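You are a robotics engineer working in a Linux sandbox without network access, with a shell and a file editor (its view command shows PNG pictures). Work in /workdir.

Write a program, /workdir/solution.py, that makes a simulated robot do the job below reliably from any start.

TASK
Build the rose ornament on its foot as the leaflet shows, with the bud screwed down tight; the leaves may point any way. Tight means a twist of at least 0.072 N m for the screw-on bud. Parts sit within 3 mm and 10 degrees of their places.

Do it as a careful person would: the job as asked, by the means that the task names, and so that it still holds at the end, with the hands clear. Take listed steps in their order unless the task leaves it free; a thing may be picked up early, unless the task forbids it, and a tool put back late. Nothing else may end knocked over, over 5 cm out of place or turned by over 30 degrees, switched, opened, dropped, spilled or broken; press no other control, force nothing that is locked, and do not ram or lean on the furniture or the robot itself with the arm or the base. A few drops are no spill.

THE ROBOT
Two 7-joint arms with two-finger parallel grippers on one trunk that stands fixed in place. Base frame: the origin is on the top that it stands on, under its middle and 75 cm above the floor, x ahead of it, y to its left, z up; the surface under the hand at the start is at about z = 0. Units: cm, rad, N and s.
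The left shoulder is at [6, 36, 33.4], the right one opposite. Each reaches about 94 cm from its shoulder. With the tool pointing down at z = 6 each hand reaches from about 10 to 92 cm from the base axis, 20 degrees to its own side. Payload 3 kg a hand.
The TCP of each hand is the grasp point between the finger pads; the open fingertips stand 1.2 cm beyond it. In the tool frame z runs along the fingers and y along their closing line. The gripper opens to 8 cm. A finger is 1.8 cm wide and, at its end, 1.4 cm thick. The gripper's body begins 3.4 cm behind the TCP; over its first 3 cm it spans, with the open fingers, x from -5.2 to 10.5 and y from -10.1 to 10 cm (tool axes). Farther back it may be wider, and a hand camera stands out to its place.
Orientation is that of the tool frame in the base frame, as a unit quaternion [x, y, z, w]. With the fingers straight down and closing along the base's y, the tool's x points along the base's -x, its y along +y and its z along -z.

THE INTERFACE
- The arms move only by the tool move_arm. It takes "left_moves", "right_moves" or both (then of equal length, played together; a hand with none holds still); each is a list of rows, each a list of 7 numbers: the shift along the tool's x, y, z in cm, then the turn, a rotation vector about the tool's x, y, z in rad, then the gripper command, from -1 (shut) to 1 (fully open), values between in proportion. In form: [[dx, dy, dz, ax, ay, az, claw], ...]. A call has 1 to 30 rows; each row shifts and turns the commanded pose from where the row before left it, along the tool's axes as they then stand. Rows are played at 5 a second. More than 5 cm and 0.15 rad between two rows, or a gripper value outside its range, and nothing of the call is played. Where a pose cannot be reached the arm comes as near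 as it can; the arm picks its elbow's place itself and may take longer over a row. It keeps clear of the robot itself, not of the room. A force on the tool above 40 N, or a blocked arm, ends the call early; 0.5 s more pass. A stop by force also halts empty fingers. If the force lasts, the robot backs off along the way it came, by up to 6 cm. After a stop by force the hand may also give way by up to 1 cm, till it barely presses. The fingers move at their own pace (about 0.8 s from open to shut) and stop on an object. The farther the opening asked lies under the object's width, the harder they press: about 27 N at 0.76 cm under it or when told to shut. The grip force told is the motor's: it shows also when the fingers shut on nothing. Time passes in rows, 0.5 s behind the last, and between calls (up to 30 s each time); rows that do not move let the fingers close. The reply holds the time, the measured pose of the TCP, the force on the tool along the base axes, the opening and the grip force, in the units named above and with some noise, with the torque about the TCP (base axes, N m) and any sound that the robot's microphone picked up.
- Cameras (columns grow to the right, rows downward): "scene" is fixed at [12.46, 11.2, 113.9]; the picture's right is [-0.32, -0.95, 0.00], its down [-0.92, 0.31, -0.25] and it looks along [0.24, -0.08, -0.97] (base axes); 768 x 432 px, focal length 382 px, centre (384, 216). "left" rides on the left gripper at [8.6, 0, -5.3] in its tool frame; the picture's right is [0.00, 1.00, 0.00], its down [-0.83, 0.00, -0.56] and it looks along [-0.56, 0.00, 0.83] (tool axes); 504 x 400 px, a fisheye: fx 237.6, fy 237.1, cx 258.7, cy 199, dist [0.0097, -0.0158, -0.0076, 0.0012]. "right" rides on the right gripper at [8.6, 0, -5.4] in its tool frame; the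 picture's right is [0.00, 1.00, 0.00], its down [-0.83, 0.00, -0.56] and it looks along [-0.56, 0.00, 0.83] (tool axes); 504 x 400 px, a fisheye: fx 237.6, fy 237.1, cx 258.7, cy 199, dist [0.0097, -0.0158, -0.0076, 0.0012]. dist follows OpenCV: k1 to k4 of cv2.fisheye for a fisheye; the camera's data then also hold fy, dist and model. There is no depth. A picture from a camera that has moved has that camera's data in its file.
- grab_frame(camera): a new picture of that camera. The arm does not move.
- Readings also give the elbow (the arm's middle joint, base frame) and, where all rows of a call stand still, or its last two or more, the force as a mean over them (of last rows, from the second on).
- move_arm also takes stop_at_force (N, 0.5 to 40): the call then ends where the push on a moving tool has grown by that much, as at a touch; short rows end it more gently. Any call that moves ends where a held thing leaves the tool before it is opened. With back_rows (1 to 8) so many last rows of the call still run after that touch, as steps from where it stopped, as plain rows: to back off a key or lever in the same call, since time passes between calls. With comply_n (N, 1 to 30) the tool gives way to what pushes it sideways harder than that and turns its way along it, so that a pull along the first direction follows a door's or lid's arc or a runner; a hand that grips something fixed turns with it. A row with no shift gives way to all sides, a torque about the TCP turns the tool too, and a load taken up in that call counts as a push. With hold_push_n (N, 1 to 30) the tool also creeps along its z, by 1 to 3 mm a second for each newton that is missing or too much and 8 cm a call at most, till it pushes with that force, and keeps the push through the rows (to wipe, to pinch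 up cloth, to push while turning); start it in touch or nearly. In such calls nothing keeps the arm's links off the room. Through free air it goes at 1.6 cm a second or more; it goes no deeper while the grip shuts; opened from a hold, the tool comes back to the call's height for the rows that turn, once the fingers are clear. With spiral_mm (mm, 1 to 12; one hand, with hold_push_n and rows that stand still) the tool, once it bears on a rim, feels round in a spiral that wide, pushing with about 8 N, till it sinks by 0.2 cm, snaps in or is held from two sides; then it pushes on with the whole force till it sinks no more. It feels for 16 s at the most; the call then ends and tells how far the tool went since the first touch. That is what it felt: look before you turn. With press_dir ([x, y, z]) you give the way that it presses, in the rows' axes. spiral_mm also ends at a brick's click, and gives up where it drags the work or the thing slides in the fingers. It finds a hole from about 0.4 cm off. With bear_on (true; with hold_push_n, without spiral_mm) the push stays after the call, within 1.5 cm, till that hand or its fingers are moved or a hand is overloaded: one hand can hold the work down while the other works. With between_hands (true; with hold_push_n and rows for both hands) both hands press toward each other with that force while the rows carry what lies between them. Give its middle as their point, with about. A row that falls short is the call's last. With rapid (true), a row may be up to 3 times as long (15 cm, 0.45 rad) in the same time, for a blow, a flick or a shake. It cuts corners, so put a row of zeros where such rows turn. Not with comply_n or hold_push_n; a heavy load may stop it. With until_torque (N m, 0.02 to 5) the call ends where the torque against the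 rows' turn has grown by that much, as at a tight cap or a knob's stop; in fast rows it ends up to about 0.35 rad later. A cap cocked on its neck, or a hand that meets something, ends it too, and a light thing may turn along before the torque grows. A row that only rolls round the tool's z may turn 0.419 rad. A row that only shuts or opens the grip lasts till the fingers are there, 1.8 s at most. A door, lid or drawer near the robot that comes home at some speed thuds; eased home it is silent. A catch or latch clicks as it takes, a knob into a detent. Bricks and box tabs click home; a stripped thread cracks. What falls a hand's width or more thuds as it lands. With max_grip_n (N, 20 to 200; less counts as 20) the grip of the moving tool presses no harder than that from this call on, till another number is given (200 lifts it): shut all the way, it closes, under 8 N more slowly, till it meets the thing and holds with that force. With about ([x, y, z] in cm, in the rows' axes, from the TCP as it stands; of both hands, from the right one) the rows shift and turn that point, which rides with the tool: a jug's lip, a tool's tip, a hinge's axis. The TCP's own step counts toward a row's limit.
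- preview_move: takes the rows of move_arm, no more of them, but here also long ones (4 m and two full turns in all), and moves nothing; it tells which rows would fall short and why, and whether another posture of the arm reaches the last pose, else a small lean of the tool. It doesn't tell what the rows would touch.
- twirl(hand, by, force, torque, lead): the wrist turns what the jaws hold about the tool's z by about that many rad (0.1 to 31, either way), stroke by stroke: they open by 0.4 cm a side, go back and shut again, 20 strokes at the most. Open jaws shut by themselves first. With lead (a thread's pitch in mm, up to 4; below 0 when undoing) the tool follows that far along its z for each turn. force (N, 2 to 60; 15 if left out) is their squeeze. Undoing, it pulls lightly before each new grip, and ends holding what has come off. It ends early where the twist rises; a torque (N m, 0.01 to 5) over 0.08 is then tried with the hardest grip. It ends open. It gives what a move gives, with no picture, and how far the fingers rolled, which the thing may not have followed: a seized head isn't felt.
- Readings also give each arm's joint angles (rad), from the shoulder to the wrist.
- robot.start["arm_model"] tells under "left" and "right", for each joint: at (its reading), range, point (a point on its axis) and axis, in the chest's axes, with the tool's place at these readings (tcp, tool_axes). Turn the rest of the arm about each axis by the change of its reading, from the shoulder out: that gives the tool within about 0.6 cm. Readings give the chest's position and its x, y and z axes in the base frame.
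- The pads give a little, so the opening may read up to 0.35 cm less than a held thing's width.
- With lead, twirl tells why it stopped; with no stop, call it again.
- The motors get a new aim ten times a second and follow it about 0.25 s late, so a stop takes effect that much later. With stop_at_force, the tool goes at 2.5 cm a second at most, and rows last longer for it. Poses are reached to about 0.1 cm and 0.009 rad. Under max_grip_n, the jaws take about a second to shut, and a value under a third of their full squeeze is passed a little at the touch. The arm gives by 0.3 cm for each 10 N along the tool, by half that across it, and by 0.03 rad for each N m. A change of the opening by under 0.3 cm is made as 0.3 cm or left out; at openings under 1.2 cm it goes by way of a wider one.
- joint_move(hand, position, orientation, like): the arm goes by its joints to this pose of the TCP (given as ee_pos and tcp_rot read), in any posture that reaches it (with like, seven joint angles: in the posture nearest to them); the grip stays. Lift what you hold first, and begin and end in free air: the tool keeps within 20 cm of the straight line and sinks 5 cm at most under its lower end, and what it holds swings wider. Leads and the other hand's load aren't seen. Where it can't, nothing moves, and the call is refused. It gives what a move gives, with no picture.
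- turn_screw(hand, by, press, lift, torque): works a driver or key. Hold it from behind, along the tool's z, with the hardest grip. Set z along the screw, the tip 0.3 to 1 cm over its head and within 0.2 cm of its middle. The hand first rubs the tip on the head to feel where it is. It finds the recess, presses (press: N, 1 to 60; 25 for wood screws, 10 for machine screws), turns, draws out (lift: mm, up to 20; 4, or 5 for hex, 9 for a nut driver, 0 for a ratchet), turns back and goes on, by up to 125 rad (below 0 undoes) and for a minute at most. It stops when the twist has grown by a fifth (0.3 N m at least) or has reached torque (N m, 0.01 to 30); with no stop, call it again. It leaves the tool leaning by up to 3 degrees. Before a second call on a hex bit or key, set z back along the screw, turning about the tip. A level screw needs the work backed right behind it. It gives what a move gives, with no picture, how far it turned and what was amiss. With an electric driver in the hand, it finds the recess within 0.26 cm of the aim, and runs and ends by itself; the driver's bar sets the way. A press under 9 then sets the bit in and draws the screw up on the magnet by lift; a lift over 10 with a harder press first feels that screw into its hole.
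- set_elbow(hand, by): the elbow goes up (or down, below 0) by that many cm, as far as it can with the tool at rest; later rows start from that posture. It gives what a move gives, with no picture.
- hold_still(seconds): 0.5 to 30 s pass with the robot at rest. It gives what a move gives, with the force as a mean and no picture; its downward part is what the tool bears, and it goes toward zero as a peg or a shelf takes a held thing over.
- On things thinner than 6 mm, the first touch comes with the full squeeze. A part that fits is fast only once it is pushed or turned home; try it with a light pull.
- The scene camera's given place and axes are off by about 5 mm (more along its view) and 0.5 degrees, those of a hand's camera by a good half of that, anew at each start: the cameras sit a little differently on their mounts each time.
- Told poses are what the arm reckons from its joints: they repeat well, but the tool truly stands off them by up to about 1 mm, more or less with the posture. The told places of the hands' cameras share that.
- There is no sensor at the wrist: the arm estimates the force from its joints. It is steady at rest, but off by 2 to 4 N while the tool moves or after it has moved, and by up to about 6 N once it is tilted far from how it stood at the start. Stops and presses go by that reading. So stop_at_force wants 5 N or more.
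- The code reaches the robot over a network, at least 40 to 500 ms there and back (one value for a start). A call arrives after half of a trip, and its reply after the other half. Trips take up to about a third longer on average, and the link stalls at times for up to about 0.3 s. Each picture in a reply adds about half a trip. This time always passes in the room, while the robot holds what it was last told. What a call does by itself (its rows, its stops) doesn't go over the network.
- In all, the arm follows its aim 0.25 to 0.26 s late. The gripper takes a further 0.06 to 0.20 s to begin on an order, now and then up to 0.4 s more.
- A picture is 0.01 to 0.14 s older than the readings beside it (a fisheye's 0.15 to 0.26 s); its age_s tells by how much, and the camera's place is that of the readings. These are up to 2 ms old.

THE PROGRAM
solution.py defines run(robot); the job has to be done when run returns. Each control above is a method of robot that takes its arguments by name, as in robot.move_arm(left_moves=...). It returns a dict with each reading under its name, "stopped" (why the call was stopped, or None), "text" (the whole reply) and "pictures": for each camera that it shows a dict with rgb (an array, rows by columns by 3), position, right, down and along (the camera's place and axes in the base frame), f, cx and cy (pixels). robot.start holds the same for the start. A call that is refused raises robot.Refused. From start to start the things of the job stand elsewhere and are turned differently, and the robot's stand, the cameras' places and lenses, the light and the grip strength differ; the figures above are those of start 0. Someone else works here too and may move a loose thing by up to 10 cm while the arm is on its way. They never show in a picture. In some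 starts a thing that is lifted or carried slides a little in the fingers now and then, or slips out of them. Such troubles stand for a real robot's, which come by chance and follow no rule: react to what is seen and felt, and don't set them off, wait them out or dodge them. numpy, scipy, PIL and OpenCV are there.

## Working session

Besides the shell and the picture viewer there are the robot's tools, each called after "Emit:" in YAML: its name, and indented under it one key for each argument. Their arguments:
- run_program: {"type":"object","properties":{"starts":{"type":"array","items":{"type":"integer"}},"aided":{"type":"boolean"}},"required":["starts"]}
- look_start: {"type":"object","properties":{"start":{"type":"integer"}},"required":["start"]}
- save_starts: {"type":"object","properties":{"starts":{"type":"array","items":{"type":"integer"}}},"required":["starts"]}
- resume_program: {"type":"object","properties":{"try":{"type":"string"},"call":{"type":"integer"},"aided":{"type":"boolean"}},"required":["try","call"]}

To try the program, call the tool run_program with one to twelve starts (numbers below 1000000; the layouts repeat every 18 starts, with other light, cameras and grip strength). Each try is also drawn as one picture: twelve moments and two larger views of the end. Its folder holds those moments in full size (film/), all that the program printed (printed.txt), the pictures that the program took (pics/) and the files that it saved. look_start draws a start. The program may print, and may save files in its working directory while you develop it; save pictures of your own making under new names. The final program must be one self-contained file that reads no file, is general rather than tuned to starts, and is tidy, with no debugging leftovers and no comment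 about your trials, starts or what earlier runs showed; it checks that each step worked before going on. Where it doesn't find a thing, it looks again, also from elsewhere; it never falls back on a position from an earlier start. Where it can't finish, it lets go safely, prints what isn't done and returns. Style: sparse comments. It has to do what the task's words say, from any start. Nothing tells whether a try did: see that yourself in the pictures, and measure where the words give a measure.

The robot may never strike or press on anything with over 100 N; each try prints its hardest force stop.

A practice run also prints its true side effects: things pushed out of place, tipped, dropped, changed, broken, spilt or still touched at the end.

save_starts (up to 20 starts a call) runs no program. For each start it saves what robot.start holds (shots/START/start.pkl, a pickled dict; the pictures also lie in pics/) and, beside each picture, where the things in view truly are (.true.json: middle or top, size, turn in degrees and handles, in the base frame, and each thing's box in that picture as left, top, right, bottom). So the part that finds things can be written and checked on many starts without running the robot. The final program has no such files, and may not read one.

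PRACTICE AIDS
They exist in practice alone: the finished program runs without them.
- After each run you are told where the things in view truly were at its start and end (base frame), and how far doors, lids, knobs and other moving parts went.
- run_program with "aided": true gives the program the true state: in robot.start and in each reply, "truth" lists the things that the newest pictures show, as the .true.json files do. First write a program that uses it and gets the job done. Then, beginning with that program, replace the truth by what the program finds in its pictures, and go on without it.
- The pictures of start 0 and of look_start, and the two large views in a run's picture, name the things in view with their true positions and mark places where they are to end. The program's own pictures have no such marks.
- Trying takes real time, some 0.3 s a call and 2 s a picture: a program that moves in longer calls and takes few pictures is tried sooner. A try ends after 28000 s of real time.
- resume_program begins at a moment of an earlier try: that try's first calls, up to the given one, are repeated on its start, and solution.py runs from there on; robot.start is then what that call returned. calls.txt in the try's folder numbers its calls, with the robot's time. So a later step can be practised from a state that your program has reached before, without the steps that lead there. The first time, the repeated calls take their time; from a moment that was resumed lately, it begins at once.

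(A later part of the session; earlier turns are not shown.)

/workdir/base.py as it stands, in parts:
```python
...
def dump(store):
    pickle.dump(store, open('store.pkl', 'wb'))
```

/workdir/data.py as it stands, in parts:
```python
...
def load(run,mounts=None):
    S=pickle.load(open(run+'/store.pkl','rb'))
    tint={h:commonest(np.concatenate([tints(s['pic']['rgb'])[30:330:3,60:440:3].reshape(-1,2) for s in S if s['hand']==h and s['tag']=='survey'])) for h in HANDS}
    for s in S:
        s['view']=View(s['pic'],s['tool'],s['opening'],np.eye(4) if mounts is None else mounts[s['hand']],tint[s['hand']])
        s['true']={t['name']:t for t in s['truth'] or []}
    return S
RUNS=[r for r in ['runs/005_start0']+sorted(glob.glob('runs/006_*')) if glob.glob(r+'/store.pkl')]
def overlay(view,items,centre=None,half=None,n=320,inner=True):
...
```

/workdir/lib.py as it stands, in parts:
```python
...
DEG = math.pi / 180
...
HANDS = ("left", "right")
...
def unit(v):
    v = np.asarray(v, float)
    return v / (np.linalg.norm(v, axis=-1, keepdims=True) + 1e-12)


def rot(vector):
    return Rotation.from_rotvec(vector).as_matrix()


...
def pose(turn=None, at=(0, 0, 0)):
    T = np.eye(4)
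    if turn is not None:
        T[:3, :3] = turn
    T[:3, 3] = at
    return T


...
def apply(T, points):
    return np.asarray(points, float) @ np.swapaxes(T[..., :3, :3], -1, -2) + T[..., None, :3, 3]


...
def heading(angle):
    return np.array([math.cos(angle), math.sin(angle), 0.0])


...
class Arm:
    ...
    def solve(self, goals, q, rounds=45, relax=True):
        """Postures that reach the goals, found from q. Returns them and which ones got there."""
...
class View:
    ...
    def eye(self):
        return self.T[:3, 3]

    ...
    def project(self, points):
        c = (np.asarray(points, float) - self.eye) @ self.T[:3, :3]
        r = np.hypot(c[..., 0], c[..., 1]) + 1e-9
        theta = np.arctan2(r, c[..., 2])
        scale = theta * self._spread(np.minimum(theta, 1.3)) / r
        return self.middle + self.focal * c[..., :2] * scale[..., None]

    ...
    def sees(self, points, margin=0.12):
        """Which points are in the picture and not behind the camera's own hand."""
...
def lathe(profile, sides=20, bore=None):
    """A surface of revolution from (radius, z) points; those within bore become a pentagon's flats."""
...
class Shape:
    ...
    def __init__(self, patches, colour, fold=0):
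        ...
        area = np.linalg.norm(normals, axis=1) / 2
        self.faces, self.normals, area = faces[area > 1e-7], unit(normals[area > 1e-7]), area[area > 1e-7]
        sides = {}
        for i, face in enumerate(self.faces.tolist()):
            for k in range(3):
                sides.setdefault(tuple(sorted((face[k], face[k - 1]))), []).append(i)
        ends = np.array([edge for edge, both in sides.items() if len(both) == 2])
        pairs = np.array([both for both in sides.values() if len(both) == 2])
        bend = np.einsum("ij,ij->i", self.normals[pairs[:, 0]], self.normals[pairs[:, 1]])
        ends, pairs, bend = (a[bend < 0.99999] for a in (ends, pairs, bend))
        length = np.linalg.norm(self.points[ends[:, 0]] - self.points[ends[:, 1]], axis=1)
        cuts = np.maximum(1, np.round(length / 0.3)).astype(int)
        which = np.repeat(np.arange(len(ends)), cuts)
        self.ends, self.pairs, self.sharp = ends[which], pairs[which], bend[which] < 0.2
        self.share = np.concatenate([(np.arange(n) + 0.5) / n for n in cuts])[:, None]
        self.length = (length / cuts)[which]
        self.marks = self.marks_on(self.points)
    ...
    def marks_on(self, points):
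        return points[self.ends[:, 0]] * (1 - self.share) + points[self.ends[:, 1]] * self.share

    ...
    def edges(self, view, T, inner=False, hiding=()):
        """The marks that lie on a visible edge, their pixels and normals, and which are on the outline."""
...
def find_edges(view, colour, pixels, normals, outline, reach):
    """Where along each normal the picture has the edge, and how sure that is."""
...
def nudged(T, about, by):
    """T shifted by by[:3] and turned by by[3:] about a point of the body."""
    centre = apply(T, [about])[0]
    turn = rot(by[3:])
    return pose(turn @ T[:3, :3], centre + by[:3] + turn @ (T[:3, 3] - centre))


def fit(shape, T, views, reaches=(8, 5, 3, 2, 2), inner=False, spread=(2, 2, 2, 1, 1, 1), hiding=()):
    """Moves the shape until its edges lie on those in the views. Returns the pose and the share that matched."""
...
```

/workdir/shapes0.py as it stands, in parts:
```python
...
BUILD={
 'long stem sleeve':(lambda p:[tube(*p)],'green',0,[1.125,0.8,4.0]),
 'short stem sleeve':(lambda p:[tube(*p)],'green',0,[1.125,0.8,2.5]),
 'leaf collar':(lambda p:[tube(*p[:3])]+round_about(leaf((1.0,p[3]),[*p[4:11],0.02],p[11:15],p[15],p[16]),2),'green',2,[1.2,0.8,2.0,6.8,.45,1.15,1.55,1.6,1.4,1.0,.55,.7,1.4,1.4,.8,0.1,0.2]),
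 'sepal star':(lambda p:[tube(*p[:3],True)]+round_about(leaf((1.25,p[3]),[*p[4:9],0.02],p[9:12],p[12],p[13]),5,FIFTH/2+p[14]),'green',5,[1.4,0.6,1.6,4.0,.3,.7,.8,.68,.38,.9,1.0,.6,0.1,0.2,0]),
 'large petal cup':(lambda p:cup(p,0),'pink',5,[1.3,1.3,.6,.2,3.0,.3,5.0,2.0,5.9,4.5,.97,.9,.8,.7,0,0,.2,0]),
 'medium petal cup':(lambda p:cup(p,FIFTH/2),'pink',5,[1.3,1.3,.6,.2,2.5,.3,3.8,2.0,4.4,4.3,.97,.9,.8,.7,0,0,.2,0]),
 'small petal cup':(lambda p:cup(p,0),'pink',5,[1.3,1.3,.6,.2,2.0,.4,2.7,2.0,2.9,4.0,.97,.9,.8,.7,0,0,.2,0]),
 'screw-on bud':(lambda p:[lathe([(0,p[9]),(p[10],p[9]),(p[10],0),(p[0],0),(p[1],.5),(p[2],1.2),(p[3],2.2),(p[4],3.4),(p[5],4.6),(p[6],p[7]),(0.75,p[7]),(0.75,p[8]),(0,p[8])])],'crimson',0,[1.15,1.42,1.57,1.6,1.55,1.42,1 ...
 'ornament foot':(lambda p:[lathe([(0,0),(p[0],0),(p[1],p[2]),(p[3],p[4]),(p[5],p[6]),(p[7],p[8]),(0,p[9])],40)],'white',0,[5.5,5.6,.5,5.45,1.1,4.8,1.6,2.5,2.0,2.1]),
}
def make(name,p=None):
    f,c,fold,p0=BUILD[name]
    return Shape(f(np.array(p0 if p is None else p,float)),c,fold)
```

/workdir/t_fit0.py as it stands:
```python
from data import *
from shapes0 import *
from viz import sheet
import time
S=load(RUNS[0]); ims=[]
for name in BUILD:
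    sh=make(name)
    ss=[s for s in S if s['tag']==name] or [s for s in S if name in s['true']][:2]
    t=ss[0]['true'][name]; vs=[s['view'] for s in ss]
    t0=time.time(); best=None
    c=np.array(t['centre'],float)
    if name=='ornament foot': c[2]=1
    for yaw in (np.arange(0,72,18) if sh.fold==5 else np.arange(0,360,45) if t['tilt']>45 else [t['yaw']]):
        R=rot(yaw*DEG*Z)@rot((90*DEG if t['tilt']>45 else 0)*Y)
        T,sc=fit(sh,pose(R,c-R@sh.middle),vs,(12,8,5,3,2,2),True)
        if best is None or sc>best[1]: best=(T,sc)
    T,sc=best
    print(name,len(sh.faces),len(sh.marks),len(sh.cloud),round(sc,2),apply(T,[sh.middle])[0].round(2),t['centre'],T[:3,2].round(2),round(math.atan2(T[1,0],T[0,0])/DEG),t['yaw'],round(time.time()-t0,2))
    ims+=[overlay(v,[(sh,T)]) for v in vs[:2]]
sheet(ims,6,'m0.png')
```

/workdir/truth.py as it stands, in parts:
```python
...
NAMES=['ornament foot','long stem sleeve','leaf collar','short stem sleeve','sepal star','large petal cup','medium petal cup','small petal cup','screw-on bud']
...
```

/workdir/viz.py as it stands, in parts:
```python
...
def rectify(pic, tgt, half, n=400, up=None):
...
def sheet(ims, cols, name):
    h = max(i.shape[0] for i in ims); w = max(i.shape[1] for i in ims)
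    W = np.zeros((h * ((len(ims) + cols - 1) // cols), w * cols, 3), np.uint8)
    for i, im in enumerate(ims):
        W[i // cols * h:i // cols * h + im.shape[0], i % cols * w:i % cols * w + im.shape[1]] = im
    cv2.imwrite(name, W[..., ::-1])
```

```bash
cd /workdir && cat x_data.py build_data.py viz.py truth.py; ls runs; ls runs/006_start19; cat truths.txt | head -30
```

```text
import pickle, sys, time
TRUTH = %s
def run(robot):
    sys.stdout = open('log.txt', 'w', buffering=1)
    rig = Rig(robot)
    S = []
    key = min(TRUTH, key=lambda s: np.linalg.norm(np.array(TRUTH[s]['ee']) - robot.start['left_ee_pos']) if False else 0)
    seen = {t['name']: t for t in robot.start['truth']} if isinstance(robot.start['truth'], list) else None
    key = min(TRUTH, key=lambda s: sum(np.linalg.norm(np.array(TRUTH[s][n]) - seen[n]['centre']) for n in TRUTH[s] if n in seen))
    parts = dict(TRUTH[key])
    print('layout', key)
    def snap(hand, tag):
        rig.reading = robot.hold_still(seconds=0.5)
        r = robot.grab_frame(camera=hand)
        v = rig._view(hand, r)
        S.append(dict(tag=tag, hand=hand, pic=dict(r['pictures'][hand]), tool=v.tool, opening=v.opening, q=rig.joints(hand), truth=r.get('truth')))
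        for t in r.get('truth', []):
            if t['name'] in NAMES:
                parts[t['name']] = t['centre']
    def column(x, y, r, h):
        return [[x + a, y + b, z] for a in np.arange(-r, r + .1) for b in np.arange(-r, r + .1) for z in np.arange(0, h + .1) if a * a + b * b <= r * r]
    def world():
        pts = column(48, -34.5, 3, 18) + column(25, -57, 12, 10) + column(51, -61, 9, 28) + column(65, -57, 12, 22) + column(*parts['ornament foot'][:2], 1, 18)
        pts += [[57 + z * 0.73, y, z] for y in range(-3, 40) for z in range(27)]
        for n, c in parts.items():
            pts += column(c[0], c[1], 4, 5)
        rig.obstacles = cKDTree(pts)
    world()
    def park(hand):
        rig.travel(hand, rig.rest(hand))
    park('right')
    for hand in HANDS:
        s = rig.arms[hand].side
        for eye, tgt in (([40, 8 * s, 40], [36, 16 * s, 0]), ([28, 14 * s, 42], [32, 24 * s, 0]), ([42, 40 * s, 40], [36, 32 * s, 0])):
            z = unit(np.subtract(tgt, eye))
            T = pose(frame(z, X), eye) @ inv(rig.camera[hand])
            q, ok = rig.arms[hand].postures([T])
            print('survey', hand, ok, np.round(q, 2), rig.clearance(hand, q))
            rig.travel(hand, q[0])
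            print('  got', rig.joints(hand), rig.reading['clock'])
            snap(hand, 'survey')
        park(hand)
    if True:
        T = pose(frame(unit([0.8, 0, -0.6]), X), [38, 18, 33]) @ inv(rig.camera['left'])
        rig.travel('left', rig.arms['left'].postures([T])[0][0])
        snap('left', 'leaflet')
    rng = np.random.default_rng(key)
    last = 'left'
    for name in sorted(parts, key=lambda n: -parts[n][1]):
        tgt = np.array(parts[name], float)
        hand = 'left' if tgt[1] > -3 else 'right'
        if hand != last:
            park(last)
        last = hand
        foot = name == 'ornament foot'
        if foot:
            tgt[2] = 15.5
        eyes = [tgt + d * (math.cos(e) * heading(a) + math.sin(e) * Z) for d in ((15,) if foot else (17, 22)) for e in ((30 * DEG, 45 * DEG) if foot else (50 * DEG, 68 * DEG, 85 * DEG)) for a in np.arange(0, 360, 20) * DEG]
        G = np.array([rig.aim(hand, tgt, e) for e in eyes])
        q, ok = rig.arms[hand].postures(G)
        ok &= (rig.clearance(hand, q) > 1) & (rig.arms[hand].slack(q) > 0.1)
        dirs = unit(np.array(eyes) - tgt)
        if ok.sum() < 6:
            park(hand)
            hand = last = other(hand)
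            G = np.array([rig.aim(hand, tgt, e) for e in eyes])
            q, ok = rig.arms[hand].postures(G)
            ok &= (rig.clearance(hand, q) > 1) & (rig.arms[hand].slack(q) > 0.1)
        print(name, hand, 'views', ok.sum())
        used = []
        for k in range(3 if foot else 2):
            cost = rig.arms[hand].strain(q) + 0.3 * np.abs(q - rig.joints(hand)).max(1) + 0.3 * rng.random(len(q)) + 0.08 * np.linalg.norm(np.array(eyes) - tgt, axis=1)
            for u in used:
                cost += 6 * np.maximum(0, 0.8 - np.arccos(np.clip(dirs @ dirs[u], -1, 1)))
            for i in np.argsort(np.where(ok, cost, 1e9))[:min(3, ok.sum())]:
                try:
                    rig.travel(hand, q[i])
                except Trouble as e:
                    print('  trouble', e)
                    ok[i] = False
                    continue
                print('  ', np.round(q[i], 2), np.abs(rig.joints(hand) - q[i]).max().round(2), np.round(gap(rig.tool(hand), G[i]), 3), rig.reading['clock'])
                snap(hand, name)
                used.append(i)
                break
    pickle.dump(S, open('store.pkl', 'wb'))
from truth import *
T={s:{n:t['centre'] for n,t in truth(s).items() if n in NAMES} for s in range(18)}
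T[10]['sepal star']=[21,17,1.7];T[13]['sepal star']=[21,17,1.7]
src=''.join(open(f'src/{n}.py').read() for n in ('a_geo','b_kin','c_cam','d_rig'))
open('solution.py','w').write(src+f'\nNAMES={NAMES}\n'+open('x_data.py').read()%repr(T))
import numpy as np, cv2, pickle
def project(pic, P):
    P = np.asarray(P, float)
    M = np.array([pic['right'], pic['down'], pic['along']])
    c = (P - pic['position']) @ M.T
    r = np.hypot(c[..., 0], c[..., 1]) + 1e-12
    th = np.arctan2(r, c[..., 2]); k = pic['dist']; t2 = th * th
    td = th * (1 + t2 * (k[0] + t2 * (k[1] + t2 * (k[2] + t2 * k[3]))))
    return np.stack([pic['cx'] + pic['f'] * td * c[..., 0] / r, pic['cy'] + pic['fy'] * td * c[..., 1] / r], -1)
def rectify(pic, tgt, half, n=400, up=None):
    tgt = np.asarray(tgt, float)
    z = tgt - pic['position']; z /= np.linalg.norm(z)
    x = np.cross(z, [0, 0, 1.0]) if abs(z[2]) < 0.97 else np.cross(z, [1.0, 0, 0])
    x /= np.linalg.norm(x); y = np.cross(z, x)
    g = np.linspace(-half, half, n)
    P = tgt + g[None, :, None] * x + g[:, None, None] * y
    uv = project(pic, P).astype(np.float32)
    return cv2.remap(pic['rgb'], uv[..., 0], uv[..., 1], cv2.INTER_CUBIC)
def sheet(ims, cols, name):
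    h = max(i.shape[0] for i in ims); w = max(i.shape[1] for i in ims)
    W = np.zeros((h * ((len(ims) + cols - 1) // cols), w * cols, 3), np.uint8)
    for i, im in enumerate(ims):
        W[i // cols * h:i // cols * h + im.shape[0], i % cols * w:i % cols * w + im.shape[1]] = im
    cv2.imwrite(name, W[..., ::-1])
import json,glob
NAMES=['ornament foot','long stem sleeve','leaf collar','short stem sleeve','sepal star','large petal cup','medium petal cup','small petal cup','screw-on bud']
def truth(s):
    out={}
    for f in sorted(glob.glob(f'/workdir/shots/{s}/pics/*.true.json')):
        for t in json.load(open(f))['things']:
            out.setdefault(t['name'],t)
    return out
if __name__=='__main__':
    import pickle
    for s in range(18):
        T=truth(s)
        d=pickle.load(open(f'shots/{s}/start.pkl','rb'))
        print('==',s,d['left_ee_pos'],d['right_ee_pos'],d['chest position'],d['pictures']['scene']['position'])
        for n,t in T.items():
            print('  ',n,t['centre'],t.get('size'),t.get('yaw'),t.get('tilt'),t.get('foot_top_z'))
002_start0
003_start0
004_start0
005_start0
006_start19
006_start20
006_start21
006_start22
006_start23
006_start24
006_start25
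006_start26
006_start27
006_start28
006_start29
006_start30
calls.txt
film
film.png
log.txt
pics
printed.txt
solution.py
store.pkl
== 0 [48.48, -1.45, 35.75] [45.24, -42.91, 36.13] [0.01, 0.02, 33.39] [ 12.46  11.2  113.9 ]
   ornament foot [21.7, -1.9, 8.7] [11.2, 11.2, 17.5] 71.0 0 [0.0, 17.5]
   long stem sleeve [20.0, 24.7, 2.9] [2.3, 2.2, 4.0] -90.0 0 [0.9, 4.9]
   leaf collar [35.8, -14.5, 1.9] [13.6, 3.2, 2.0] 8.0 0 [0.9, 2.9]
   short stem sleeve [31.1, -22.7, 2.2] [2.3, 2.2, 2.5] -177.0 0 [0.9, 3.4]
   sepal star [22.1, 13.6, 1.7] [7.6, 7.3, 1.6] -12.0 0 [0.9, 2.5]
   large petal cup [35.8, 38.7, 3.2] [11.6, 11.7, 4.6] -127.0 0 [0.9, 5.5]
   medium petal cup [35.7, -36.6, 3.1] [8.6, 8.7, 4.4] -112.0 0 [0.9, 5.3]
   small petal cup [33.4, 17.1, 2.9] [5.8, 5.9, 4.1] -123.0 0 [0.9, 5.0]
   screw-on bud [21.5, -15.1, 2.5] [3.2, 3.2, 6.2] 1.0 89 [0.6, 4.3]
   glue nozzle [48.0, -34.5, 16.9] None None None None
   glue bottle collar [48.0, -34.5, 15.0] [2.9, 2.8, 1.6] -128.0 0 [14.2, 15.8]
   bird house ornament [50.9, -60.7, 13.8] [15.3, 5.0, 27.6] -144.0 0 [0.0, 27.7]
   glue bottle [48.0, -34.5, 7.8] [6.1, 4.1, 15.5] -128.0 0 [0.0, 15.5]
   oval sign [50.0, -59.5, 9.1] [8.6, 0.3, 6.5] -144.0 0 [5.8, 12.3]
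   orange [64.7, -52.6, 10.6] [8.3, 8.3, 8.3] -41.0 97 [4.5, 16.6]
== 1 [59.04, -2.42, 30.28] [35.07, -47.93, 26.38] [-0.0, -0.0, 33.41] [14.89 82.92 53.59]
   ornament foot [23.7, -1.8, 8.7] [11.2, 11.2, 17.5] -3.0 0 [0.0, 17.5]
   long stem sleeve [19.1, 26.2, 2.9] [2.3, 2.2, 4.0] -174.0 0 [0.9, 4.9]
   leaf collar [21.0, -31.9, 1.9] [13.6, 3.2, 2.0] -81.0 0 [0.9, 2.9]
   short stem sleeve [18.9, -43.3, 2.2] [2.3, 2.2, 2.5] -10.0 0 [0.9, 3.4]
   sepal star [21.1, 13.6, 1.7] [7.6, 7.3, 1.6] -59.0 0 [0.9, 2.5]
   large petal cup [30.9, 34.0, 3.2] [11.6, 11.7, 4.6] -125.0 0 [0.9, 5.5]
   medium petal cup [35.5, -36.1, 3.1] [8.6, 8.7, 4.4] 170.0 0 [0.9, 5.3]
   small petal cup [33.4, 12.5, 2.9] [5.8, 5.9, 4.1] 130.0 0 [0.9, 5.0]
   screw-on bud [27.3, -16.6, 2.5] [3.2, 3.2, 6.2] -75.0 89 [0.2, 4.8]
   glue nozzle [48.0, -34.5, 16.9] None None None None
   glue bottle collar [48.0, -34.5, 15.0] [2.9, 2.8, 1.6] -128.0 0 [14.2, 15.8]
   thirty second key [20.7, -55.9, 9.9] None None None None
   nail lamp [24.9, -56.4, 5.0] [21.0, 19.7, 9.9] -90.0 0 [0.0, 9.9]
```

```bash
cd /workdir && python3 t_fit0.py
```

```text
long stem sleeve 160 600 633 0.66 [20.19 24.53  2.38] [20.0, 24.7, 2.9] [ 0.01 -0.    1.  ] -87 -90.0 0.06
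short stem sleeve 160 400 404 0.68 [ 31.01 -22.7    2.06] [31.1, -22.7, 2.2] [0.01 0.   1.  ] -144 -177.0 0.06
leaf collar 440 1356 951 0.31 [ 35.34 -14.58   2.79] [35.8, -14.5, 1.9] [-0.08  0.04  1.  ] 8 8.0 0.07
sepal star 660 1335 677 0.56 [22.14 13.96  2.11] [22.1, 13.6, 1.7] [-0.    0.01  1.  ] 6 -12.0 0.13
large petal cup 1040 4630 3157 0.32 [35.48 38.88  3.1 ] [35.8, 38.7, 3.2] [-0.04  0.    1.  ] 36 -127.0 0.17
medium petal cup 1040 3740 2170 0.67 [ 35.72 -36.68   3.34] [35.7, -36.6, 3.1] [-0.02  0.01  1.  ] 52 -112.0 0.15
small petal cup 1040 2925 1342 0.48 [33.23 17.03  2.73] [33.4, 17.1, 2.9] [ 0.1  -0.06  0.99] 37 -123.0 0.16
screw-on bud 440 740 788 0.55 [ 21.54 -14.95   2.67] [21.5, -15.1, 2.5] [ 0.11  0.99 -0.01] -7 1.0 0.16
ornament foot 400 1440 2689 0.72 [21.49 -2.11  0.48] [21.7, -1.9, 8.7] [-0.01 -0.11  0.99] 71 71.0 0.02
```

View /workdir/m0.png

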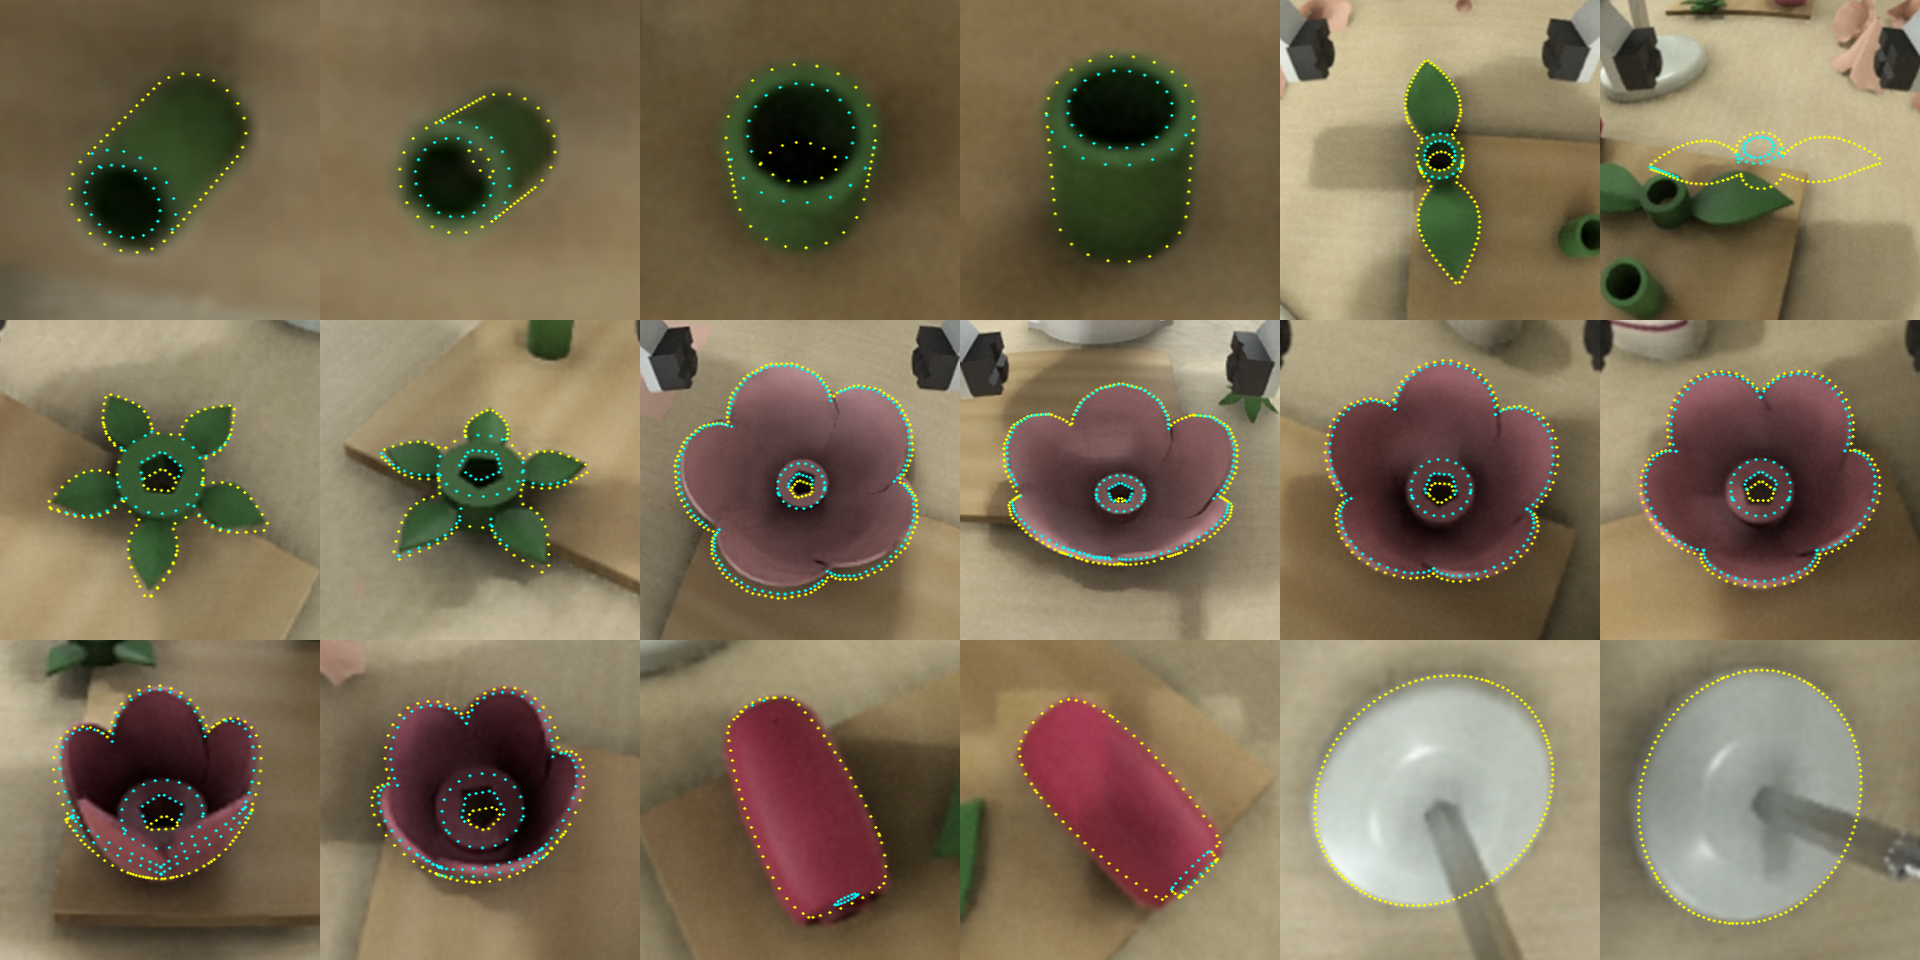

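```bash
cd /workdir && cat > t_stem0.py <<'E'
from data import *
from viz import sheet,rectify
ims=[]
for run in RUNS[:6]:
    S=load(run)
    for s in S:
        if s['tag']=='ornament foot':
            t=s['true']['ornament foot']; c=np.array(t['centre']); c[2]=14.8
            im=rectify(s['pic'],c,3.2,320)
            v=s['view']; d=v.eye-c
            cv2.putText(im,'%d az%d el%d'%(t['yaw']%72,(math.atan2(d[1],d[0])/DEG-t['yaw'])%72,math.asin(unit(d)[2])/DEG),(3,14),0,0.5,(255,0,0),1)
            ims.append(im)
sheet(ims,6,'m0.png')
E
python3 t_stem0.py
```

```text
(no output)
```

View /workdir/m0.png

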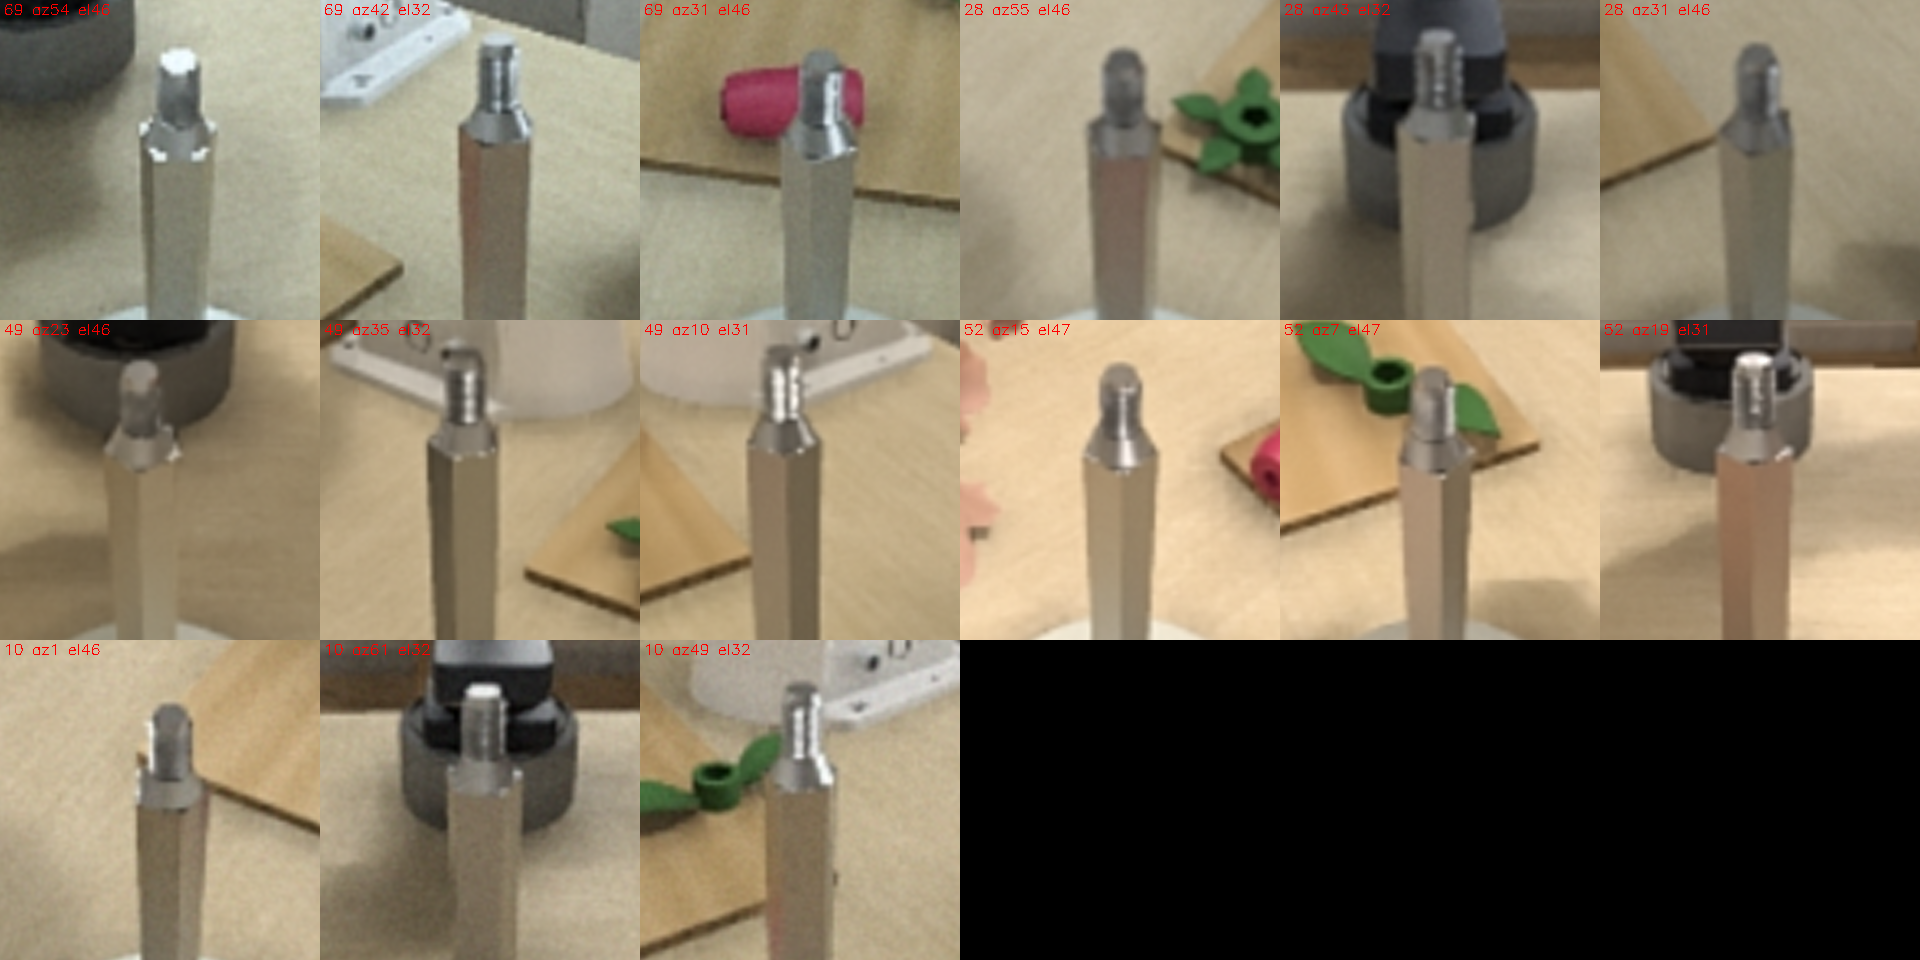

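```bash
cd /workdir && python3 - <<'E'
import re
s=open('shapes0.py').read()
s=s.replace(""" 'ornament foot':(""",""" 'stem':(lambda p:[lathe([(p[0],p[5]),(p[0],p[1]),(0,p[1])],5,p[0]),lathe([(p[6],p[1]),(p[2],p[3]),(p[2],p[4]),(0,p[4])],12)],None,5,[0.6,15.6,0.38,16.2,17.5,2.0,0.6]),
 'ornament foot':(""")
open('shapes0.py','w').write(s)
E
cat > ba_init.py <<'E'
from data import *
from shapes0 import *
from truth import NAMES
SH={n:make(n) for n in BUILD}
out={}
for run in RUNS:
    S=load(run); inst=[]
    for name in NAMES:
        groups=[]
        for i,s in enumerate(S):
            t=s['true'].get(name)
            if t is None or s['tag']=='leaflet': continue
            for g in groups:
                if np.linalg.norm(np.subtract(g['t']['centre'],t['centre']))<0.05 and abs(g['t']['yaw']-t['yaw'])<1: g['v'].append(i); break
            else: groups.append(dict(t=t,v=[i],name=name))
        for g in groups:
            t=g['t']; sh=SH[name]; c=np.array(t['centre'],float)
            g['v']=[i for i in g['v'] if np.linalg.norm(S[i]['view'].eye-c)<48]
            vs=sorted([S[i]['view'] for i in g['v']],key=lambda v:np.linalg.norm(v.eye-c))[:3]
            if len(g['v'])<2: continue
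            best=None
            if name=='ornament foot':
                g['T']=pose(rot((t['yaw']-18)*DEG*Z),[c[0],c[1],0]); g['sc']=1; inst.append(g); continue
            for yaw in ([t['yaw']+18] if sh.fold==5 else np.arange(0,360,30) if t['tilt']>45 else [t['yaw']]):
              for az in ([0] if t['tilt']<3 or t['tilt']>45 else np.arange(0,360,60)):
                R=rot(yaw*DEG*Z)@rot(t['tilt']*DEG*(Y if sh.fold!=2 else X)) if t['tilt']>45 else rot(t['tilt']*DEG*heading(az*DEG))@rot(yaw*DEG*Z)
                T,sc=fit(sh,pose(R,c-R@sh.middle),vs,(12,8,5,3,2,2),True,(1,1,1,.2,.2,.5))
                if best is None or sc>best[1]: best=(T,sc)
            g['T'],g['sc']=best
            inst.append(g)
    print(run,[(g['name'][:5],len(g['v']),round(g['sc'],2)) for g in inst],flush=True)
    out[run]=inst
pickle.dump(out,open('ba_init.pkl','wb'))
E
time python3 ba_init.py
```

```text
runs/005_start0 [('ornam', 17, 1), ('long ', 12, 0.85), ('leaf ', 9, 0.59), ('leaf ', 7, 0.37), ('short', 14, 0.57), ('sepal', 15, 0.45), ('large', 8, 0.33), ('mediu', 12, 0.66), ('small', 16, 0.34), ('screw', 15, 0.53)]
runs/006_start19 [('ornam', 22, 1), ('long ', 15, 0.55), ('leaf ', 14, 0.46), ('short', 10, 0.73), ('sepal', 15, 0.37), ('large', 13, 0.45), ('mediu', 14, 0.35), ('small', 17, 0.47), ('screw', 20, 0.44)]
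runs/006_start20 [('ornam', 21, 1), ('long ', 14, 0.92), ('leaf ', 17, 0.49), ('short', 15, 0.76), ('sepal', 17, 0.52), ('large', 14, 0.6), ('mediu', 14, 0.61), ('small', 19, 0.44), ('screw', 19, 0.66)]
runs/006_start21 [('ornam', 23, 1), ('long ', 16, 0.62), ('leaf ', 20, 0.34), ('short', 15, 0.69), ('sepal', 18, 0.51), ('large', 12, 0.66), ('mediu', 15, 0.46), ('small', 19, 0.45), ('screw', 15, 0.52)]
runs/006_start22 [('ornam', 23, 1), ('long ', 13, 0.83), ('leaf ', 16, 0.44), ('short', 16, 0.59), ('sepal', 18, 0.61), ('large', 14, 0.62), ('mediu', 14, 0.39), ('small', 19, 0.49), ('screw', 19, 0.47)]
runs/006_start23 [('ornam', 21, 1), ('long ', 11, 0.54), ('leaf ', 15, 0.42), ('short', 13, 0.32), ('sepal', 15, 0.5), ('large', 13, 0.48), ('mediu', 14, 0.35), ('small', 20, 0.43), ('screw', 19, 0.63)]
runs/006_start24 [('ornam', 22, 1), ('long ', 15, 0.56), ('leaf ', 17, 0.23), ('short', 20, 0.51), ('sepal', 18, 0.49), ('large', 11, 0.54), ('mediu', 15, 0.42), ('small', 22, 0.4), ('screw', 17, 0.36)]
runs/006_start26 [('ornam', 20, 1), ('long ', 11, 0.55), ('leaf ', 18, 0.26), ('short', 14, 0.5), ('sepal', 16, 0.59), ('large', 11, 0.49), ('mediu', 13, 0.44), ('small', 20, 0.34), ('screw', 15, 0.45)]
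runs/006_start27 [('ornam', 22, 1), ('long ', 16, 0.81), ('leaf ', 20, 0.55), ('short', 16, 0.67), ('sepal', 16, 0.63), ('large', 14, 0.48), ('mediu', 11, 0.59), ('small', 16, 0.55), ('screw', 16, 0.66)]
runs/006_start28 [('ornam', 23, 1), ('long ', 14, 0.57), ('leaf ', 17, 0.29), ('short', 19, 0.5), ('sepal', 17, 0.59), ('large', 13, 0.63), ('mediu', 14, 0.38), ('small', 21, 0.57), ('screw', 11, 0.61)]
runs/006_start29 [('ornam', 23, 1), ('long ', 21, 0.48), ('leaf ', 20, 0.45), ('short', 18, 0.46), ('sepal', 21, 0.41), ('large', 14, 0.64), ('mediu', 17, 0.39), ('small', 23, 0.4), ('screw', 21, 0.45)]
runs/006_start30 [('ornam', 22, 1), ('long ', 16, 0.73), ('leaf ', 17, 0.49), ('short', 21, 0.43), ('sepal', 17, 0.56), ('large', 12, 0.49), ('mediu', 13, 0.57), ('small', 19, 0.61), ('screw', 11, 0.6)]
real	0m11.937s
user	0m16.352s
sys	0m0.260s
```

```bash
cd /workdir && cat > ba.py <<'E'
import sys,time
from data import *
from shapes0 import *
import shapes0
state=sys.argv[1]
if os.path.exists(state):
    INST,P,MOUNT,OFF=pickle.load(open(state,'rb'))
else:
    INST=pickle.load(open('ba_init.pkl','rb')); P={}; MOUNT={r:{h:np.zeros(6) for h in HANDS} for r in RUNS}; OFF={}
for n in BUILD:
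    if n not in P or len(P[n])!=len(BUILD[n][3]) or n in sys.argv[3:]: P[n]=np.array(BUILD[n][3],float)
DATA={r:load(r) for r in RUNS}
HEIGHT={'long stem sleeve':4.0,'short stem sleeve':2.5,'leaf collar':2.0,'screw-on bud':6.2,'sepal star':1.6,'large petal cup':4.6,'medium petal cup':4.4,'small petal cup':4.1}
def mountT(m): return pose(rot(m[3:]),m[:3])
def pts(n,p): return np.concatenate([a.reshape(-1,3) for a in BUILD[n][0](p)])
for reach in eval(sys.argv[2]):
    t0=time.time()
    SH={n:make(n,P[n]) for n in BUILD}
    dM={n:np.stack([(SH[n].marks_on(pts(n,P[n]+1e-4*e))-SH[n].marks)/1e-4 for e in np.eye(len(P[n]))],-1) for n in BUILD}
    at={};N=0
    def slot(k,n):
        global N
        if k not in at: at[k]=np.arange(N,N+n); N+=n
        return at[k]
    for n in BUILD: slot(n,len(P[n]))
    blocks=[]
    def prior(ix,J,e,sig):
        blocks.append((ix,np.atleast_2d(J),np.atleast_1d(e),np.ones(len(np.atleast_1d(e)))/np.square(sig),None))
    stats={}
    for r in RUNS:
        S=DATA[r]
        for h in HANDS: prior(slot((r,h),6),np.eye(6),-MOUNT[r][h],np.array([.3,.3,.3,.006,.006,.006]))
        for i,s in enumerate(S):
            o=OFF.setdefault((r,i),np.zeros(6)); v=s['view']
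            v.T=v.told@mountT(MOUNT[r][s['hand']]); v.T=pose(rot(o[3:])@v.T[:3,:3],v.T[:3,3]+o[:3])
            prior(slot((r,i),6),np.eye(6),-o,np.array([.05,.05,.05,.001,.001,.001]))
        for k,g in enumerate(INST[r]):
            name=g['name']; T=g['T']; t=g['t']; ix=slot((r,'i',k),6); c=T[:3,3]
            prior(ix,np.eye(6),np.zeros(6),np.array([1,1,1,.3,.3,.3]))
            if t['tilt']==0:
                prior(ix[3:5],np.eye(2),np.cross(T[:3,2],Z)[:2],0.004)
                prior(ix[2:3],[1],(t['foot_top_z'][0] if name!='ornament foot' else 0)-c[2],0.02)
            if SH[name].fold!=5:
                m=T[:3,2]*HEIGHT.get(name,0)/2
                J=np.concatenate([np.eye(3),np.cross(np.eye(3),m).T],1); e=t['centre']-c-m
                prior(ix,J[:2],e[:2],0.04)
            for i in g['v']:
                v=S[i]['view']
                for n in ([name,'stem'] if name=='ornament foot' else [name]):
                    sh=SH[n]
                    hid=[(SH['stem'],T)] if n=='ornament foot' else []
                    idx,px,nr,out,w=sh.edges(v,T,reach<=3 and n!='ornament foot',hid)
                    if n!='stem':
                        keep=(np.linalg.norm(sh.marks[idx,:2],axis=1)>0.9)|(sh.marks[idx,2]>0.5)
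                        idx,px,nr,out,w=(a[keep] for a in (idx,px,nr,out,w))
                    if len(idx)<6: continue
                    e,sure=find_edges(v,sh.colour,px,nr,out,reach)
                    p=apply(T,sh.marks[idx])
                    d=np.stack([np.einsum('ij,ij->i',v.project(p+0.01*a)-px,nr)/0.01 for a in (X,Y,Z)],1)
                    cam=-np.concatenate([d,np.cross(p-v.eye,d)],1); R=v.T[:3,:3]
                    J=np.concatenate([d,np.cross(p-c,d),cam,cam[:,:3]@R,cam[:,3:]@R,np.einsum('ij,ijk->ik',d@T[:3,:3],dM[n][idx])],1)
                    blocks.append((np.concatenate([ix,at[(r,i)],at[(r,S[i]['hand'])],at[n]]),J,e,w*sure/1.0**2,n))
    for n in BUILD: prior(at[n],np.eye(len(P[n])),(np.array(BUILD[n][3])-P[n])*0.1,0.1)
    x=np.zeros(N)
    for sc in (0.5,0.25,0.2):
        H=np.zeros((N,N)); b=np.zeros(N); st={}
        for ix,J,e,w,n in blocks:
            if n:
                res=e-J@x[ix]; st.setdefault(n,[]).append(res[w>0.3]); w=w/(1+(res/max(0.4,sc*reach))**2)
            H[np.ix_(ix,ix)]+=(J.T*w)@J; b[ix]+=(J.T*w)@e
        x=np.linalg.solve(H,b)
    for n in BUILD: P[n]=P[n]+x[at[n]]
    for r in RUNS:
        for h in HANDS: MOUNT[r][h]+=x[at[(r,h)]]
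        for i in range(len(DATA[r])): OFF[(r,i)]+=x[at[(r,i)]]
        for k,g in enumerate(INST[r]): g['T']=nudged(g['T'],[0,0,0],x[at[(r,'i',k)]])
    print(reach,N,round(time.time()-t0),{n[:6]:round(1.48*np.median(np.abs(np.concatenate(a))),2) for n,a in st.items()},flush=True)
pickle.dump((INST,P,MOUNT,OFF),open(state,'wb'))
np.set_printoptions(precision=2,suppress=True,linewidth=200)
for n in BUILD: print(n,P[n],SH[n].points.max(0)-SH[n].points.min(0))
print('off',np.std(list(OFF.values()),0)*[10,10,10,1e3,1e3,1e3])
print('mount mean',np.mean([MOUNT[r][h] for r in RUNS for h in HANDS],0)*[10,10,10,1e3,1e3,1e3],'std',np.std([MOUNT[r][h] for r in RUNS for h in HANDS],0)*[10,10,10,1e3,1e3,1e3])
E
time python3 ba.py ba1.pkl "(8,6,5,3,3,3,2,2)"
```

```text
8 2742 11 {'orname': np.float64(0.69), 'stem': np.float64(1.05), 'long s': np.float64(0.49), 'leaf c': np.float64(0.6), 'short ': np.float64(0.54), 'sepal ': np.float64(0.48), 'large ': np.float64(0.81), 'medium': np.float64(0.75), 'small ': np.float64(0.84), 'screw-': np.float64(0.53)}
6 2742 3 {'orname': np.float64(0.63), 'stem': np.float64(0.78), 'long s': np.float64(0.34), 'leaf c': np.float64(0.33), 'short ': np.float64(0.4), 'sepal ': np.float64(0.29), 'large ': np.float64(0.63), 'medium': np.float64(0.5), 'small ': np.float64(0.6), 'screw-': np.float64(0.41)}
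5 2742 3 {'orname': np.float64(0.61), 'stem': np.float64(0.7), 'long s': np.float64(0.34), 'leaf c': np.float64(0.35), 'short ': np.float64(0.39), 'sepal ': np.float64(0.31), 'large ': np.float64(0.59), 'medium': np.float64(0.46), 'small ': np.float64(0.53), 'screw-': np.float64(0.44)}
3 2742 4 {'orname': np.float64(0.49), 'stem': np.float64(0.67), 'long s': np.float64(0.37), 'leaf c': np.float64(0.38), 'short ': np.float64(0.42), 'sepal ': np.float64(0.34), 'large ': np.float64(0.64), 'medium': np.float64(0.42), 'small ': np.float64(0.52), 'screw-': np.float64(0.47)}
3 2742 4 {'orname': np.float64(0.46), 'stem': np.float64(0.64), 'long s': np.float64(0.36), 'leaf c': np.float64(0.38), 'short ': np.float64(0.4), 'sepal ': np.float64(0.34), 'large ': np.float64(0.5), 'medium': np.float64(0.42), 'small ': np.float64(0.44), 'screw-': np.float64(0.47)}
3 2742 4 {'orname': np.float64(0.44), 'stem': np.float64(0.63), 'long s': np.float64(0.36), 'leaf c': np.float64(0.38), 'short ': np.float64(0.4), 'sepal ': np.float64(0.34), 'large ': np.float64(0.48), 'medium': np.float64(0.42), 'small ': np.float64(0.44), 'screw-': np.float64(0.47)}
2 2742 4 {'orname': np.float64(0.38), 'stem': np.float64(0.59), 'long s': np.float64(0.33), 'leaf c': np.float64(0.36), 'short ': np.float64(0.38), 'sepal ': np.float64(0.32), 'large ': np.float64(0.46), 'medium': np.float64(0.39), 'small ': np.float64(0.41), 'screw-': np.float64(0.45)}
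2 2742 4 {'orname': np.float64(0.37), 'stem': np.float64(0.55), 'long s': np.float64(0.33), 'leaf c': np.float64(0.35), 'short ': np.float64(0.37), 'sepal ': np.float64(0.31), 'large ': np.float64(0.44), 'medium': np.float64(0.38), 'small ': np.float64(0.4), 'screw-': np.float64(0.45)}
long stem sleeve [1.14 0.85 3.96] [2.28 2.28 3.96]
short stem sleeve [1.14 0.84 2.46] [2.29 2.29 2.46]
leaf collar [ 1.3   0.84  1.75  6.79  0.1   0.84  1.4   1.63  1.5   1.1   0.54  0.51  1.55  1.94  1.6  -0.03  0.23] [13.58  3.26  1.98]
sepal star [ 1.56  0.66  1.57  3.96 -0.12  0.54  0.84  0.78  0.43  0.97  1.27  1.14 -0.04  0.25 -0.  ] [7.19 7.55 1.57]
large petal cup [ 0.69  1.17  0.66  1.14  2.53  1.27  3.98  3.07  6.11  4.41  0.96  0.85  0.75  0.67 -1.27  0.15  0.   -0.02] [11.76 11.94  4.42]
medium petal cup [ 1.47  1.19  0.66  0.25  3.95 -0.08  3.18  2.52  4.42  4.36  0.97  0.9   0.8   0.72 -0.01  0.14  0.25 -0.  ] [8.75 8.84 4.43]
small petal cup [ 1.47  1.19  0.67  0.02  2.82  0.18  2.26  2.    2.91  4.06  0.97  0.9   0.81  0.72 -0.05  0.14  0.23  0.  ] [5.93 5.94 4.18]
screw-on bud [1.14 1.44 1.55 1.61 1.61 1.59 1.27 6.09 6.29 1.02 0.32] [3.23 3.23 6.28]
stem [ 0.63 15.64  0.33 16.29 17.45  2.    0.64] [ 1.41  1.47 15.45]
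ornament foot [4.86 5.36 1.4  5.3  1.5  5.14 1.64 2.5  2.   2.1 ] [10.73 10.73  2.1 ]
off [0.26 0.24 0.2  0.34 0.26 0.28]
mount mean [ 0.33 -0.08 -0.06 -1.66  0.71  0.58] std [2.01 1.25 3.91 3.05 3.02 3.21]
real	0m38.958s
user	0m51.540s
sys	0m2.840s
```

```bash
cd /workdir && python3 - <<'E'
s=open('shapes0.py').read()
s=s.replace("[1.3,1.3,.6,.2,3.0,.3,5.0,2.0,5.9,4.5,.97,.9,.8,.7,0,0,.2,0]","[1.47,1.19,.66,.2,4.8,.0,4.4,2.6,5.95,4.5,.97,.9,.8,.72,0,0.14,.24,0]")
s=s.replace("[1.3,1.3,.6,.2,2.5,.3,3.8,2.0,4.4,4.3,.97,.9,.8,.7,0,0,.2,0]","[1.47,1.19,.66,.2,3.95,0,3.2,2.5,4.4,4.3,.97,.9,.8,.72,0,0.14,.24,0]")
s=s.replace("[1.3,1.3,.6,.2,2.0,.4,2.7,2.0,2.9,4.0,.97,.9,.8,.7,0,0,.2,0]","[1.47,1.19,.66,.1,2.8,.1,2.26,2.0,2.9,4.05,.97,.9,.8,.72,0,0.14,.24,0]")
open('shapes0.py','w').write(s)
E
python3 ba.py ba1.pkl "(5,3,3,2,2,2)" "large petal cup" | tail -12
cat > t_ov.py <<'E'
import sys
from data import *
from shapes0 import *
from viz import sheet
INST,P,MOUNT,OFF=pickle.load(open('ba1.pkl','rb'))
def mountT(m): return pose(rot(m[3:]),m[:3])
SH={n:make(n,P[n]) for n in BUILD}
ims=[]
for name in sys.argv[2:]:
    c=[]
    for r in RUNS:
        S=load(r,{h:mountT(MOUNT[r][h]) for h in HANDS})
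        for g in INST[r]:
            if g['name']==name or (name=='stem' and g['name']=='ornament foot'):
                for i in g['v']:
                    v=S[i]['view']; m=apply(g['T'],[SH[name].middle])[0]; d=v.eye-m
                    if v.sees(apply(g['T'],SH[name].cloud)).mean()>0.95:
                        el=math.asin(unit(d)@g['T'][:3,2])/DEG
                        c.append((np.linalg.norm(d),el,overlay(v,[(SH[name],g['T'])],n=380)))
    n=int(sys.argv[1])
    for want in np.linspace(0,90,n) if name!='screw-on bud' else np.linspace(-70,70,n):
        k=min(range(len(c)),key=lambda k:c[k][0]+abs(c[k][1]-want)*0.6); ims.append(c.pop(k)[2])
sheet(ims,5,'m0.png')
E
python3 t_ov.py 5 "large petal cup" "medium petal cup" "small petal cup" "sepal star"
```

```text
long stem sleeve [1.14 0.85 3.96] [2.29 2.29 3.96]
short stem sleeve [1.14 0.84 2.46] [2.29 2.29 2.46]
leaf collar [ 1.3   0.84  1.75  6.79  0.09  0.84  1.4   1.63  1.5   1.1   0.54  0.51  1.55  1.94  1.6  -0.03  0.23] [13.58  3.26  1.98]
sepal star [ 1.56  0.66  1.57  3.95 -0.13  0.54  0.84  0.78  0.43  0.98  1.27  1.14 -0.04  0.26 -0.  ] [7.18 7.54 1.57]
large petal cup [ 1.47  1.18  0.66  0.21  5.24 -0.17  4.51  2.93  6.03  4.48  0.97  0.89  0.79  0.7   0.06  0.15  0.24 -0.  ] [11.78 11.95  4.56]
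medium petal cup [ 1.47  1.19  0.66  0.11  4.03  0.07  3.2   2.67  4.42  4.36  0.97  0.9   0.79  0.7  -0.02  0.14  0.25 -0.  ] [8.74 8.83 4.43]
small petal cup [ 1.47  1.19  0.67 -0.07  2.88  0.28  2.26  2.2   2.91  4.06  0.97  0.9   0.8   0.7  -0.06  0.14  0.24  0.  ] [5.93 5.94 4.27]
screw-on bud [1.14 1.44 1.54 1.61 1.61 1.59 1.28 6.08 6.29 1.02 0.32] [3.23 3.23 6.29]
stem [ 0.63 15.64  0.34 16.38 17.44  2.    0.62] [ 1.42  1.49 15.44]
ornament foot [4.69 5.36 1.4  5.27 1.53 5.11 1.65 2.5  2.   2.1 ] [10.72 10.72  2.1 ]
off [0.25 0.24 0.18 0.32 0.25 0.26]
mount mean [ 0.36 -0.08 -0.06 -1.64  0.58  0.53] std [2.01 1.25 3.91 2.95 3.01 3.2 ]
```

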